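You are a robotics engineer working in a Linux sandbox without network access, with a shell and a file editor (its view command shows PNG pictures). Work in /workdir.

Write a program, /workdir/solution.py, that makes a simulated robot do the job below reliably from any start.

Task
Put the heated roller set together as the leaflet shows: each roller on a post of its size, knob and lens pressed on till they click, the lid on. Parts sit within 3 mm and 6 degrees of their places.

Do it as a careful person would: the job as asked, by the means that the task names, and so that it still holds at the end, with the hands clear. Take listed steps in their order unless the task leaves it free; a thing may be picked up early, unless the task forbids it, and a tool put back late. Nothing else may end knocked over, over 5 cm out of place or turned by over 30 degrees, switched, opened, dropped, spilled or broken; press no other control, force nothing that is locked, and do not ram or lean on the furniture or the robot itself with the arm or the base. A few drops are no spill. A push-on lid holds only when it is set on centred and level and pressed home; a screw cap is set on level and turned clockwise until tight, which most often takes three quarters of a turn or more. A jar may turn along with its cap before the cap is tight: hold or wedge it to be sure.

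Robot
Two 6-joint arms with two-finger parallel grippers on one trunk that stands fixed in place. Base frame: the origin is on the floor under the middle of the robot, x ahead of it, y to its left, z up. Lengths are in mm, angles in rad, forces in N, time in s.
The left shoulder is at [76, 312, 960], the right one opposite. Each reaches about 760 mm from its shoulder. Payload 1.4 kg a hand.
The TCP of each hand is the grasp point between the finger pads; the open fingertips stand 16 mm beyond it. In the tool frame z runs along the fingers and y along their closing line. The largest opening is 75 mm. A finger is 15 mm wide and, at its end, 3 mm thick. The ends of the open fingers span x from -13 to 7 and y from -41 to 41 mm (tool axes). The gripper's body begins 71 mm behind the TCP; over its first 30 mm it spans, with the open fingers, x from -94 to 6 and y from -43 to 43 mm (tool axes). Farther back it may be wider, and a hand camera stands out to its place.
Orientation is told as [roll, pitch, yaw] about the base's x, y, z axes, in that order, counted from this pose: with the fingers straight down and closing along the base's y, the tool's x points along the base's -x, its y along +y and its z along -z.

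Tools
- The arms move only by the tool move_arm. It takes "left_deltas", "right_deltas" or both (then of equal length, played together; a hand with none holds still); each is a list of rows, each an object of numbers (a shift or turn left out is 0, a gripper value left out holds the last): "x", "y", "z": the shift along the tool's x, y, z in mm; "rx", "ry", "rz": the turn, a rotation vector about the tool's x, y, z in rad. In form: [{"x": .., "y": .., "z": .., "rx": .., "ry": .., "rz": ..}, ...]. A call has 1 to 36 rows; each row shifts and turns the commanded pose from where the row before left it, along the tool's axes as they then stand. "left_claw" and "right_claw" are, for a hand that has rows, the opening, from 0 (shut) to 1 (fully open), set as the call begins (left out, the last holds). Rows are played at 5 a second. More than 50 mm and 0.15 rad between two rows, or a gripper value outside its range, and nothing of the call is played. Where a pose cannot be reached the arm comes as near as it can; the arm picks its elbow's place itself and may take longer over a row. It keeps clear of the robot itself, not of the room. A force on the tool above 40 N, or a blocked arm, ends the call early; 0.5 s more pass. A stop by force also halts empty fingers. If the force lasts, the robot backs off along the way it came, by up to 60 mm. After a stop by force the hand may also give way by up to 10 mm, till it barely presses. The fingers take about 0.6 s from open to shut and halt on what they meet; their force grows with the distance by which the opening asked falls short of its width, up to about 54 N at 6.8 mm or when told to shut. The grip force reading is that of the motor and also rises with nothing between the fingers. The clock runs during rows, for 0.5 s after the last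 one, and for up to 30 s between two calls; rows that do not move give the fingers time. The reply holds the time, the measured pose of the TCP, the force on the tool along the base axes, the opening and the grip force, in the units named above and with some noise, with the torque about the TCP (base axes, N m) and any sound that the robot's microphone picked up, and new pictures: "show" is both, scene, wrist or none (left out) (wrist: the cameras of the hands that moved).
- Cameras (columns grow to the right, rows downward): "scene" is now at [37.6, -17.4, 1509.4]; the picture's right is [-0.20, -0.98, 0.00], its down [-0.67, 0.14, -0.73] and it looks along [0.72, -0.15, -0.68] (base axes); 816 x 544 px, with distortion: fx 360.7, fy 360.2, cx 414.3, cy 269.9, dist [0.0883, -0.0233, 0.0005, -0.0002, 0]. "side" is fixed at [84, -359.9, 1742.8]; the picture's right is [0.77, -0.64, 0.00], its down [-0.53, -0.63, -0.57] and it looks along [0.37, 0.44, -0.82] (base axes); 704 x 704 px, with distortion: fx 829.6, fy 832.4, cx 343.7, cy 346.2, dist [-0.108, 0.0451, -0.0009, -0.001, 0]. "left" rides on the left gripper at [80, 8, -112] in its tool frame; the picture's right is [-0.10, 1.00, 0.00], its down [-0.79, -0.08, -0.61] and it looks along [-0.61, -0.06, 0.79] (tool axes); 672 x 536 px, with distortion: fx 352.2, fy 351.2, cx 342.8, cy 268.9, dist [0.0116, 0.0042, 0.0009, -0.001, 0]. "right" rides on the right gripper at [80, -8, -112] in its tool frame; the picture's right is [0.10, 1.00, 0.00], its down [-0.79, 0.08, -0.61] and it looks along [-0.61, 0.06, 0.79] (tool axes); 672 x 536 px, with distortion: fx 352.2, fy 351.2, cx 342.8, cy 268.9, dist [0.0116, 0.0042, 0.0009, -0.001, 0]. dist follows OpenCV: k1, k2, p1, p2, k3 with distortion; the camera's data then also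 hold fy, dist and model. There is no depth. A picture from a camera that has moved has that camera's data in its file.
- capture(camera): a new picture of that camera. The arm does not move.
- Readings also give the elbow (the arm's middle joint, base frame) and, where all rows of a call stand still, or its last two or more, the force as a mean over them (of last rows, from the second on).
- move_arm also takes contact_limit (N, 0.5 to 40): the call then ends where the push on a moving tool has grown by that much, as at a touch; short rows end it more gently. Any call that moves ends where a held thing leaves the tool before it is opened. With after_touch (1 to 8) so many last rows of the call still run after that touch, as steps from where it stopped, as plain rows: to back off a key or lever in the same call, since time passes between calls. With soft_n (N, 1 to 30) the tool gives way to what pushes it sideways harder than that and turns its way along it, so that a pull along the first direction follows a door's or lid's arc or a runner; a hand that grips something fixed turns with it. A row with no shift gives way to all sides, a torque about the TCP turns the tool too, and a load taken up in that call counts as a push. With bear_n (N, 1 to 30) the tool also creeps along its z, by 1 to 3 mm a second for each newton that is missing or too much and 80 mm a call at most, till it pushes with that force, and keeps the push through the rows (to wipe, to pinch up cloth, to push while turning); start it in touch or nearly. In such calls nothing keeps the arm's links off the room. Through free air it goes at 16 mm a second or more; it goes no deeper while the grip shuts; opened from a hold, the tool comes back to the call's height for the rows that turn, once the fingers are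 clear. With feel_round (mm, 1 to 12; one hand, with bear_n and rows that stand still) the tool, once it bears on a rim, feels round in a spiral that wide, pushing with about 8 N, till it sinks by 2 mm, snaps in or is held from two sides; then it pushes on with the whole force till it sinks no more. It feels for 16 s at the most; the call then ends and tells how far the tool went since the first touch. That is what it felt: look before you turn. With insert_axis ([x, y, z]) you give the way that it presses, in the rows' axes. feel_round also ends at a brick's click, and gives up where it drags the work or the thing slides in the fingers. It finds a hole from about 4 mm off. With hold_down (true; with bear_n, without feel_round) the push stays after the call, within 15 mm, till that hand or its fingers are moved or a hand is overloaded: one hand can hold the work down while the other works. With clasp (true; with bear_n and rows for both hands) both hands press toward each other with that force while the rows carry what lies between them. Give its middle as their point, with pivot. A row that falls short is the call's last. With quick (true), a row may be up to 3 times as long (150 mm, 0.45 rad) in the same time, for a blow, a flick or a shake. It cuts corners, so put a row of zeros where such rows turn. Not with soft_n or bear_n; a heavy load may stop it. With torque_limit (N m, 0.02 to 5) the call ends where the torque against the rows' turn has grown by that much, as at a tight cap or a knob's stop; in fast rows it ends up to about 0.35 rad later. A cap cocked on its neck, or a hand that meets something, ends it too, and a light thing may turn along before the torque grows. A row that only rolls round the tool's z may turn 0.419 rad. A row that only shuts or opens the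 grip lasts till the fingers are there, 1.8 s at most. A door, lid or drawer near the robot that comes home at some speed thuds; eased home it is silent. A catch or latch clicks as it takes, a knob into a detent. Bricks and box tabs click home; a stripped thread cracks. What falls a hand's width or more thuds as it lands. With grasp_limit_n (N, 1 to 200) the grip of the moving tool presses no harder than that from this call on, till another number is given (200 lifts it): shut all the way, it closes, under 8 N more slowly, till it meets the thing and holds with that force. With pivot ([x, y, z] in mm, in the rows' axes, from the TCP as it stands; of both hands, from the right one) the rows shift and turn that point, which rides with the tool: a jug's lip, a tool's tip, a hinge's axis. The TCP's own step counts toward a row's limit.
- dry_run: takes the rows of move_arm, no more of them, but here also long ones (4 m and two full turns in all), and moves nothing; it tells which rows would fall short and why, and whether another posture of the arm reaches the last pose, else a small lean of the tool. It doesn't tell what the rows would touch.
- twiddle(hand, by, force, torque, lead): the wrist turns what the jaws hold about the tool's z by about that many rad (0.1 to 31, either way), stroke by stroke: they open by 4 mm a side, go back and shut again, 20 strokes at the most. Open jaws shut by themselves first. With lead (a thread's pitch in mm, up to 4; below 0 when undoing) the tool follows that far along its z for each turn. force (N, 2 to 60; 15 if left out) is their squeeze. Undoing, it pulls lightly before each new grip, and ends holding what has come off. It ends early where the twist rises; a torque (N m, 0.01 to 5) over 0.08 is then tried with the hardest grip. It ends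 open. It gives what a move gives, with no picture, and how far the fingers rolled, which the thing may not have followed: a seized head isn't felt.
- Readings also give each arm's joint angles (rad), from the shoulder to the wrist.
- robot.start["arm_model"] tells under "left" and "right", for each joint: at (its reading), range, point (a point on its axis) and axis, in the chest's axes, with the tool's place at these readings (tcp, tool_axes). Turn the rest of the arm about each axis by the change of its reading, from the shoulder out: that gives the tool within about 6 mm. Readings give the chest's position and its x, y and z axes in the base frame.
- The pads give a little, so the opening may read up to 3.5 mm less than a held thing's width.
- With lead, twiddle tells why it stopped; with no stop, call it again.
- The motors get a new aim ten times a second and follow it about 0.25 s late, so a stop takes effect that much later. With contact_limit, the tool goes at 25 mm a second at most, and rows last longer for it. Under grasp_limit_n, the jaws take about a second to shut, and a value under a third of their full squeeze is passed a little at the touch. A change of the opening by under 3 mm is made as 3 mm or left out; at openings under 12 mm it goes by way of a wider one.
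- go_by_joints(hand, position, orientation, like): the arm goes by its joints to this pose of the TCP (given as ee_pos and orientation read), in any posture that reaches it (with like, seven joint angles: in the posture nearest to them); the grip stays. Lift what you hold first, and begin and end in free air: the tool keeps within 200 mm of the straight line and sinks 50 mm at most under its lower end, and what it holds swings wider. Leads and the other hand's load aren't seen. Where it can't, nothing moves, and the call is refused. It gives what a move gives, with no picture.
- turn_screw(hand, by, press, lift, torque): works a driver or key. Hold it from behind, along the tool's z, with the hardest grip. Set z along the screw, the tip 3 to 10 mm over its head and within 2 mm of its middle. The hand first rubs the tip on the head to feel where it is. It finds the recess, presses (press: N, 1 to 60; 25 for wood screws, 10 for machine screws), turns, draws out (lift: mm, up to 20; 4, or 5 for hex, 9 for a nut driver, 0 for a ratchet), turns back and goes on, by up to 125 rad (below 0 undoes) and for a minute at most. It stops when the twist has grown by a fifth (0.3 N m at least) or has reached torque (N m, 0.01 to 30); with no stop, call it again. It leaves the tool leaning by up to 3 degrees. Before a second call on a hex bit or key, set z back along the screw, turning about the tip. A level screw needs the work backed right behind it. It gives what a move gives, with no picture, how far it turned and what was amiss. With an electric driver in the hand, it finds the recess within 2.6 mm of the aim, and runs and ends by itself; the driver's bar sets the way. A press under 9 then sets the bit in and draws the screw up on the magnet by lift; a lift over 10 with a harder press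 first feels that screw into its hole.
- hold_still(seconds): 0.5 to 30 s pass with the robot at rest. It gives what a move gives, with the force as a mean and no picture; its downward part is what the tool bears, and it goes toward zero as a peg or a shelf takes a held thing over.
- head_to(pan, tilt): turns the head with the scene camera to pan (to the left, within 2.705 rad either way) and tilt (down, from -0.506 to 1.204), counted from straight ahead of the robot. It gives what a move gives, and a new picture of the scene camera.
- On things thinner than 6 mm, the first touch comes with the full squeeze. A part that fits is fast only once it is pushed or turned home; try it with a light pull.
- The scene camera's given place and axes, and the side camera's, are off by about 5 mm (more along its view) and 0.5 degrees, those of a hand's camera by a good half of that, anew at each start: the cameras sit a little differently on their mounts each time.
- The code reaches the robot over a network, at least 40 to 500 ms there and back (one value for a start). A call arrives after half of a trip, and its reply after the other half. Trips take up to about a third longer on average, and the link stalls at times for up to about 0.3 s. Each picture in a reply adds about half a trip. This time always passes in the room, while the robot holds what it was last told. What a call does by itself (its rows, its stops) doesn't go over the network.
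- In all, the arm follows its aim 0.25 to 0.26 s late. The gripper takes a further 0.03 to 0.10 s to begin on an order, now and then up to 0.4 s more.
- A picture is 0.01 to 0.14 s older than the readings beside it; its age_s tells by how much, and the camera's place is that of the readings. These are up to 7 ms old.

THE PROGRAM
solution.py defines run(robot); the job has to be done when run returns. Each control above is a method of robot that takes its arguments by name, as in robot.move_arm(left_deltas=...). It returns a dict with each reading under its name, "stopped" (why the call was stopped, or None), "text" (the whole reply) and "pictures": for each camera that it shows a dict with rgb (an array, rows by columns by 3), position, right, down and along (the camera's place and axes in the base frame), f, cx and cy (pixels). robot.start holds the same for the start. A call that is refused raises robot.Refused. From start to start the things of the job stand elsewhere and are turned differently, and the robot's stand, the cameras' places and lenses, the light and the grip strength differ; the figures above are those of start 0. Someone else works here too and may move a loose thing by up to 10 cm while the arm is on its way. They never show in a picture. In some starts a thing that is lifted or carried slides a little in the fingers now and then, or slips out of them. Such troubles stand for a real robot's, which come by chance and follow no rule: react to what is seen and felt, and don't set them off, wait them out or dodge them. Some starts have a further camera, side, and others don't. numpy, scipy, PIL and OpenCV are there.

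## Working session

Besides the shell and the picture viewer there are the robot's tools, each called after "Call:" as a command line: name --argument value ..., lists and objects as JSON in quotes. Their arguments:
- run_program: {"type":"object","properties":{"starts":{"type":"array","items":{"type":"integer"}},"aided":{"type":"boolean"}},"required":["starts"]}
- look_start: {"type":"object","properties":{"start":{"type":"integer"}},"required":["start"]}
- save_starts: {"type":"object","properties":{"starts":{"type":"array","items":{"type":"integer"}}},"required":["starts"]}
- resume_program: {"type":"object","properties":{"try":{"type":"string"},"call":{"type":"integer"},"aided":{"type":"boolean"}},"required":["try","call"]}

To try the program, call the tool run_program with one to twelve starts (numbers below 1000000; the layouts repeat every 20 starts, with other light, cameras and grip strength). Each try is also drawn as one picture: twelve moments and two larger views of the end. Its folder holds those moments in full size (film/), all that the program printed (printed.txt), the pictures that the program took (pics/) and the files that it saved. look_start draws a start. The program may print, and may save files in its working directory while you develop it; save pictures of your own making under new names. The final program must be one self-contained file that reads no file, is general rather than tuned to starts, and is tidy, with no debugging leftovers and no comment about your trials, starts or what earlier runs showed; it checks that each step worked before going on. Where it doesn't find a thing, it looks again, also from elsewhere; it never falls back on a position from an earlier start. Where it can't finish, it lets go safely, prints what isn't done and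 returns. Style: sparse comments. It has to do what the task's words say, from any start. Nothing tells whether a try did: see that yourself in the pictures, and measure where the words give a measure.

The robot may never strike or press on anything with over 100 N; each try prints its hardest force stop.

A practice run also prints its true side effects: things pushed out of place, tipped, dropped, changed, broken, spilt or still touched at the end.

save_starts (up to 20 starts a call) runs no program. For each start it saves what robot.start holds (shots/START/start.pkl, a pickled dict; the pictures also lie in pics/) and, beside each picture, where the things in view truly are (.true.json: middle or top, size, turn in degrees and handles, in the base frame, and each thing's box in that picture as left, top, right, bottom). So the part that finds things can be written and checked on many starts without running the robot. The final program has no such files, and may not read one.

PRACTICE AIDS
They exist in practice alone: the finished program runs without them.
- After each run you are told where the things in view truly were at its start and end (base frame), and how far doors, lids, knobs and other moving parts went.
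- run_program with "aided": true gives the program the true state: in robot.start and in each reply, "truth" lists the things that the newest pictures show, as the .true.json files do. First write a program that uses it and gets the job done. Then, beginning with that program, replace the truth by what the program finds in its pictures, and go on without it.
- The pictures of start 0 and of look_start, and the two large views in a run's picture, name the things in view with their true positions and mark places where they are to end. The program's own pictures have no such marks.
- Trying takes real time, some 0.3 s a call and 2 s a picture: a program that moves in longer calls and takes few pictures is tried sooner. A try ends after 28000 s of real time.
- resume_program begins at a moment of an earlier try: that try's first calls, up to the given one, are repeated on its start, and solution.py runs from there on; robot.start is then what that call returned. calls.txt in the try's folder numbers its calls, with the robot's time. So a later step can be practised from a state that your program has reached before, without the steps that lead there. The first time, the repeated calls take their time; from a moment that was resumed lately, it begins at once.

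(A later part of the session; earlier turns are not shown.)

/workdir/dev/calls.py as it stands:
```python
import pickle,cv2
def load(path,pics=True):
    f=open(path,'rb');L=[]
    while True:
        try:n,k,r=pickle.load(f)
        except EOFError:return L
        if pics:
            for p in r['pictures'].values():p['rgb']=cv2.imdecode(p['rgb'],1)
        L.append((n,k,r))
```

```bash
cd /workdir; python3 - <<'E'
import sys,json
sys.path.insert(0,'dev')
from calls import load
L=load('runs/009_start3/calls.pkl',False)
for i in (1,60,65):
    r=L[i][2]; print(i,L[i][0],[k for k in r]); print(r['text'][:1200]); print(json.dumps(r.get('truth'))[:1500])
E
cat runs/009_start3/calls.txt | head -5 | cut -c1-200; cat dev/t3.py; cat dev/mont.py
```

```text
1 move_arm ['stopped', 'text', 'clock', 'left_ee_pos', 'left_orientation', 'left_force', 'left_mean force', 'left_ft_torque', 'left_opening', 'left_grasp_force', 'left_joint angles', 'left_elbow', 'right_ee_pos', 'right_orientation', 'right_force', 'right_mean force', 'right_ft_torque', 'right_opening', 'right_grasp_force', 'right_joint angles', 'right_elbow', "left joints allow a turn about the tool's z of", 'chest position', 'chest axes', 'head pan, tilt', 'truth', 'pictures']
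clock: 5.2
left_ee_pos: [369.7, 128.2, 1005.0]
left_orientation: [0.002, -0.408, -0.213]
left_force: [-3.1, 1.8, -2.2]
left_mean force: [-1.97, 1.52, -1.58]
left_ft_torque: [-0.01, 0.02, -0.02]
left_opening: 75.0
left_grasp_force: 0.1
left_joint angles: [0.529, 0.115, 0.0, 1.609, 1.026, 1.696, 0.291]
left_elbow: [104.1, 274.0, 1221.8]
right_ee_pos: [268.2, -451.5, 974.6]
right_orientation: [-0.007, 0.01, -0.012]
right_force: [0.3, 0.1, -0.3]
right_mean force: [0.19, 0.23, -0.01]
right_ft_torque: [0.01, 0.0, 0.01]
right_opening: 75.0
right_grasp_force: 0.0
right_joint angles: [-0.536, 0.091, 0.0, 1.756, 1.302, 1.581, -0.525]
right_elbow: [98.1, -322.0, 1223.0]
left joints allow a turn about the tool's z of: [2.443, -1.745]
chest position: [-0.2, 0.0, 960.1]
chest axes: [[1.0, 0.0, 0.0], [0.0, 1.0, 0.0], [0.0, 0.0, 1.0]]
head pan, tilt: [-0.012, 0.941]
[{"name": "large roller", "centre": [503.0, 257.0, 779.0], "size": [38.0, 38.0, 63.0], "yaw": 180.0, "tilt": 0, "foot_top_z": [748.0, 811.0]}, {"name": "large roller", "centre": [503.0, 187.0, 779.0], "size": [38.0, 38.0, 63.0], "yaw": 180.0, "tilt": 0, "foot_top_z": [748.0, 811.0]}, {"name": "medium roller", "centre": [503.0, 119.0, 779.0], "size": [31.0, 31.0, 63.0], "yaw": 180.0, "tilt": 0, "foot_top_z": [748.0, 811.0]}, {"name": "medium roller", "centre": [503.0, 55.0, 779.0], "size": [31.0, 31.0, 63.0], "yaw": 180.0, "tilt": 0, "foot_top_z": [748.0, 811.0]}, {"name": "small roller", "centre": [503.0, -45.0, 779.0], "size": [25.0, 25.0, 63.0], "yaw": 180.0, "tilt": 0, "foot_top_z": [748.0, 811.0]}, {"name": "small roller", "centre": [503.0, -103.0, 779.0], "size": [25.0, 25.0, 63.0], "yaw": 180.0, "tilt": 0, "foot_top_z": [748.0, 811.0]}, {"name": "pin cup", "centre": [503.0, -197.0, 774.0], "size": [38.0, 38.0, 53.0], "yaw":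 180.0, "tilt": 0, "foot_top_z": [748.0, 801.0]}, {"name": "roller lid", "centre": [661.0, -110.0, 793.0], "size": [200.0, 114.0, 90.0], "yaw": -90.0, "tilt": 0, "foot_top_z": [748.0, 838.0]}, {"name": "heat knob", "centre": [553.0, -140.0, 757.0], "size": [26.0, 26.0, 18.0], "yaw": 180.0, "tilt": 0, "foot_top_z": [748.0, 766.0]}, {"name": "lamp lens", "centre": [563.0, -200.0, 758.0], "size": [14.0, 14.0, 20.0], "yaw": 180.0, "tilt": 0, "foot_top_z": [748.0, 767.0]}, {"name": "green work board", "centre": [575.0, 25.0, 744.0], "size": [520.0, 300.0, 
60 move_arm ['stopped', 'text', 'clock', 'left_ee_pos', 'left_orientation', 'left_force', 'left_mean force', 'left_ft_torque', 'left_opening', 'left_grasp_force', 'left_joint angles', 'left_elbow', 'right_ee_pos', 'right_orientation', 'right_force', 'right_mean force', 'right_ft_torque', 'right_opening', 'right_grasp_force', 'right_joint angles', 'right_elbow', "left joints allow a turn about the tool's z of", 'chest position', 'chest axes', 'head pan, tilt', 'heard', 'stops so far', 'stopped in row 22 (left hand)', 'truth', 'pictures']
clock: 152.2
left_ee_pos: [568.9, 107.4, 793.8]
left_orientation: [-0.147, -0.978, -0.295]
left_force: [-1.5, -0.1, 2.0]
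left_mean force: [-3.05, 0.27, 17.86]
left_ft_torque: [0.05, 0.13, 0.0]
left_opening: 24.4
left_grasp_force: 54.3
left_joint angles: [0.323, 0.759, 0.0, 1.894, -0.49, 1.449, 0.016]
left_elbow: [251.0, 236.0, 1152.2]
right_ee_pos: [268.1, -451.4, 974.5]
right_orientation: [-0.007, 0.01, -0.012]
right_force: [0.1, -0.5, 0.9]
right_mean force: [-0.13, 0.15, -0.24]
right_ft_torque: [0.0, -0.03, 0.01]
right_opening: 75.0
right_grasp_force: 0.0
right_joint angles: [-0.536, 0.091, 0.0, 1.756, 1.302, 1.581, -0.525]
right_elbow: [98.1, -322.0, 1223.0]
left joints allow a turn about the tool's z of: [2.094, -2.094]
chest position: [-0.3, 0.0, 960.1]
chest axes: [[1.0, 0.0, 0.0001], [0.0, 1.0, 0.0], [-0.0001, 0.0, 1.0]]
head pan, tilt: [-0.012, 0.941]
heard: snap
stops so far: 2
stopped in row 22 (left hand): the arm was blocked; the commanded pose is now the measured one
[{"name": "large roller", "centre": [684.0, 228.0, 815.0], "size": [38.0, 38.0, 63.0], "yaw": -180.0, "tilt": 0, "foot_top_z": [784.0, 847.0]}, {"name": "large roller", "centre": [503.0, 187.0, 779.0], "size": [38.0, 38.0, 63.0], "yaw": 180.0, "tilt": 0, "foot_top_z": [748.0, 811.0]}, {"name": "medium roller", "centre": [503.0, 119.0, 779.0], "size": [31.0, 31.0, 63.0], "yaw": 180.0, "tilt": 0, "foot_top_z": [748.0, 811.0]}, {"name": "medium roller", "centre": [503.0, 55.0, 779.0], "size": [31.0, 31.0, 63.0], "yaw": 180.0, "tilt": 0, "foot_top_z": [748.0, 811.0]}, {"name": "small roller", "centre": [503.0, -45.0, 779.0], "size": [25.0, 25.0, 63.0], "yaw": 180.0, "tilt": 0, "foot_top_z": [748.0, 811.0]}, {"name": "small roller", "centre": [684.0, 134.0, 815.0], "size": [25.0, 25.0, 63.0], "yaw": -142.0, "tilt": 0, "foot_top_z": [784.0, 847.0]}, {"name": "pin cup", "centre": [503.0, -197.0, 774.0], "size": [38.0, 38.0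, 53.0], "yaw": 180.0, "tilt": 0, "foot_top_z": [748.0, 801.0]}, {"name": "roller lid", "centre": [661.0, -110.0, 793.0], "size": [200.0, 114.0, 90.0], "yaw": -90.0, "tilt": 0, "foot_top_z": [748.0, 838.0]}, {"name": "heat knob", "centre": [573.0, 100.0, 793.0], "size": [26.0, 26.0, 18.0], "yaw": -170.0, "tilt": 2, "foot_top_z": [783.0, 803.0]}, {"name": "lamp lens", "centre": [563.0, -200.0, 758.0], "size": [14.0, 14.0, 20.0], "yaw": 180.0, "tilt": 0, "foot_top_z": [748.0, 767.0]}, {"name": "green work board", "centre": [575.0, 25.0, 744.0], "size": [520.0, 300.0,
65 move_arm ['stopped', 'text', 'clock', 'left_ee_pos', 'left_orientation', 'left_force', 'left_mean force', 'left_ft_torque', 'left_opening', 'left_grasp_force', 'left_joint angles', 'left_elbow', 'right_ee_pos', 'right_orientation', 'right_force', 'right_mean force', 'right_ft_torque', 'right_opening', 'right_grasp_force', 'right_joint angles', 'right_elbow', "left joints allow a turn about the tool's z of", 'chest position', 'chest axes', 'head pan, tilt', 'stops so far', 'truth', 'pictures']
clock: 170.9
left_ee_pos: [562.4, 110.6, 824.0]
left_orientation: [-0.128, -0.985, -0.309]
left_force: [0.9, -0.1, -2.0]
left_mean force: [0.41, -0.25, -1.6]
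left_ft_torque: [-0.04, -0.01, -0.01]
left_opening: 33.6
left_grasp_force: 0.0
left_joint angles: [0.325, 0.656, 0.0, 1.929, -0.431, 1.456, 0.009]
left_elbow: [232.0, 241.9, 1169.1]
right_ee_pos: [268.1, -451.4, 974.5]
right_orientation: [-0.007, 0.01, -0.012]
right_force: [-0.3, -0.5, 0.7]
right_mean force: [-0.1, -0.08, 0.06]
right_ft_torque: [-0.02, 0.04, 0.01]
right_opening: 75.0
right_grasp_force: 0.1
right_joint angles: [-0.536, 0.091, 0.0, 1.756, 1.302, 1.581, -0.525]
right_elbow: [98.1, -322.0, 1223.0]
left joints allow a turn about the tool's z of: [2.094, -2.094]
chest position: [-0.2, 0.0, 960.1]
chest axes: [[1.0, 0.0, 0.0], [0.0, 1.0, 0.0], [0.0, 0.0, 1.0]]
head pan, tilt: [-0.012, 0.941]
stops so far: 4
[{"name": "large roller", "centre": [683.0, 226.0, 815.0], "size": [38.0, 38.0, 63.0], "yaw": 179.0, "tilt": 0, "foot_top_z": [784.0, 847.0]}, {"name": "large roller", "centre": [503.0, 187.0, 779.0], "size": [38.0, 38.0, 63.0], "yaw": 180.0, "tilt": 0, "foot_top_z": [748.0, 811.0]}, {"name": "medium roller", "centre": [503.0, 119.0, 779.0], "size": [31.0, 31.0, 63.0], "yaw": 180.0, "tilt": 0, "foot_top_z": [748.0, 811.0]}, {"name": "medium roller", "centre": [503.0, 55.0, 779.0], "size": [31.0, 31.0, 63.0], "yaw": 180.0, "tilt": 0, "foot_top_z": [748.0, 811.0]}, {"name": "small roller", "centre": [503.0, -45.0, 779.0], "size": [25.0, 25.0, 63.0], "yaw": 180.0, "tilt": 0, "foot_top_z": [748.0, 811.0]}, {"name": "small roller", "centre": [681.0, 133.0, 815.0], "size": [25.0, 25.0, 63.0], "yaw": -144.0, "tilt": 0, "foot_top_z": [784.0, 847.0]}, {"name": "pin cup", "centre": [503.0, -197.0, 774.0], "size": [38.0, 38.0, 53.0], "yaw": 180.0, "tilt": 0, "foot_top_z": [748.0, 801.0]}, {"name": "roller lid", "centre": [661.0, -110.0, 793.0], "size": [200.0, 114.0, 90.0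], "yaw": -90.0, "tilt": 0, "foot_top_z": [748.0, 838.0]}, {"name": "heat knob", "centre": [569.0, 101.0, 793.0], "size": [26.0, 26.0, 18.0], "yaw": -170.0, "tilt": 0, "foot_top_z": [784.0, 802.0]}, {"name": "lamp lens", "centre": [563.0, -200.0, 758.0], "size": [14.0, 14.0, 20.0], "yaw": 180.0, "tilt": 0, "foot_top_z": [748.0, 767.0]}, {"name": "roller heater", "centre": [636.0, 160.0, 791.0], "size": [220.0, 168.0, 86
1 5.2 s move_arm
2 14.9 s move_arm
3 16.6 s move_arm
4 18.4 s move_arm
5 20.9 s move_arm
def run(robot):
    J=Job(robot);J.survey()
    for part in (J.parts[0],J.parts[4],J.cup,J.knob):
        p=J.plan(J.left,part,place(J.heater.pose,part.seat),0)
        if not p:continue
        J.pick(J.left,part,*p[:2])
        J.set_down(J.left,part,part.seat,p[2],50 if 'roller' in part.name else 10)
        if part is J.knob:
            for f in(5,10,15,20,25,30):
                J.left.bear(-UP*f);print('bear',f,part.at-place(J.heater.pose,part.seat),J.left.force)
        J.release(J.left,part,J.heater)
import sys,cv2,numpy as np
def mont(ims,out,cols=2,rot=False,labels=None):
    h=max(i.shape[0] for i in ims);w=max(i.shape[1] for i in ims)
    rows=(len(ims)+cols-1)//cols
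    M=np.zeros((rows*h,cols*w,3),np.uint8)
    for k,i in enumerate(ims):
        if rot:i=i[::-1,::-1]
        i=np.ascontiguousarray(i)
        if labels: cv2.putText(i,str(labels[k]),(3,14),0,.5,(0,0,255),1)
        M[k//cols*h:k//cols*h+i.shape[0],k%cols*w:k%cols*w+i.shape[1]]=i
    cv2.imwrite(out,M,[1,93])
if __name__=='__main__':
    out=sys.argv[1];cols=int(sys.argv[2]);fs=sys.argv[3:]
    mont([cv2.imread(f) for f in fs],out,cols,True,[f.split('/')[-1] for f in fs])
```

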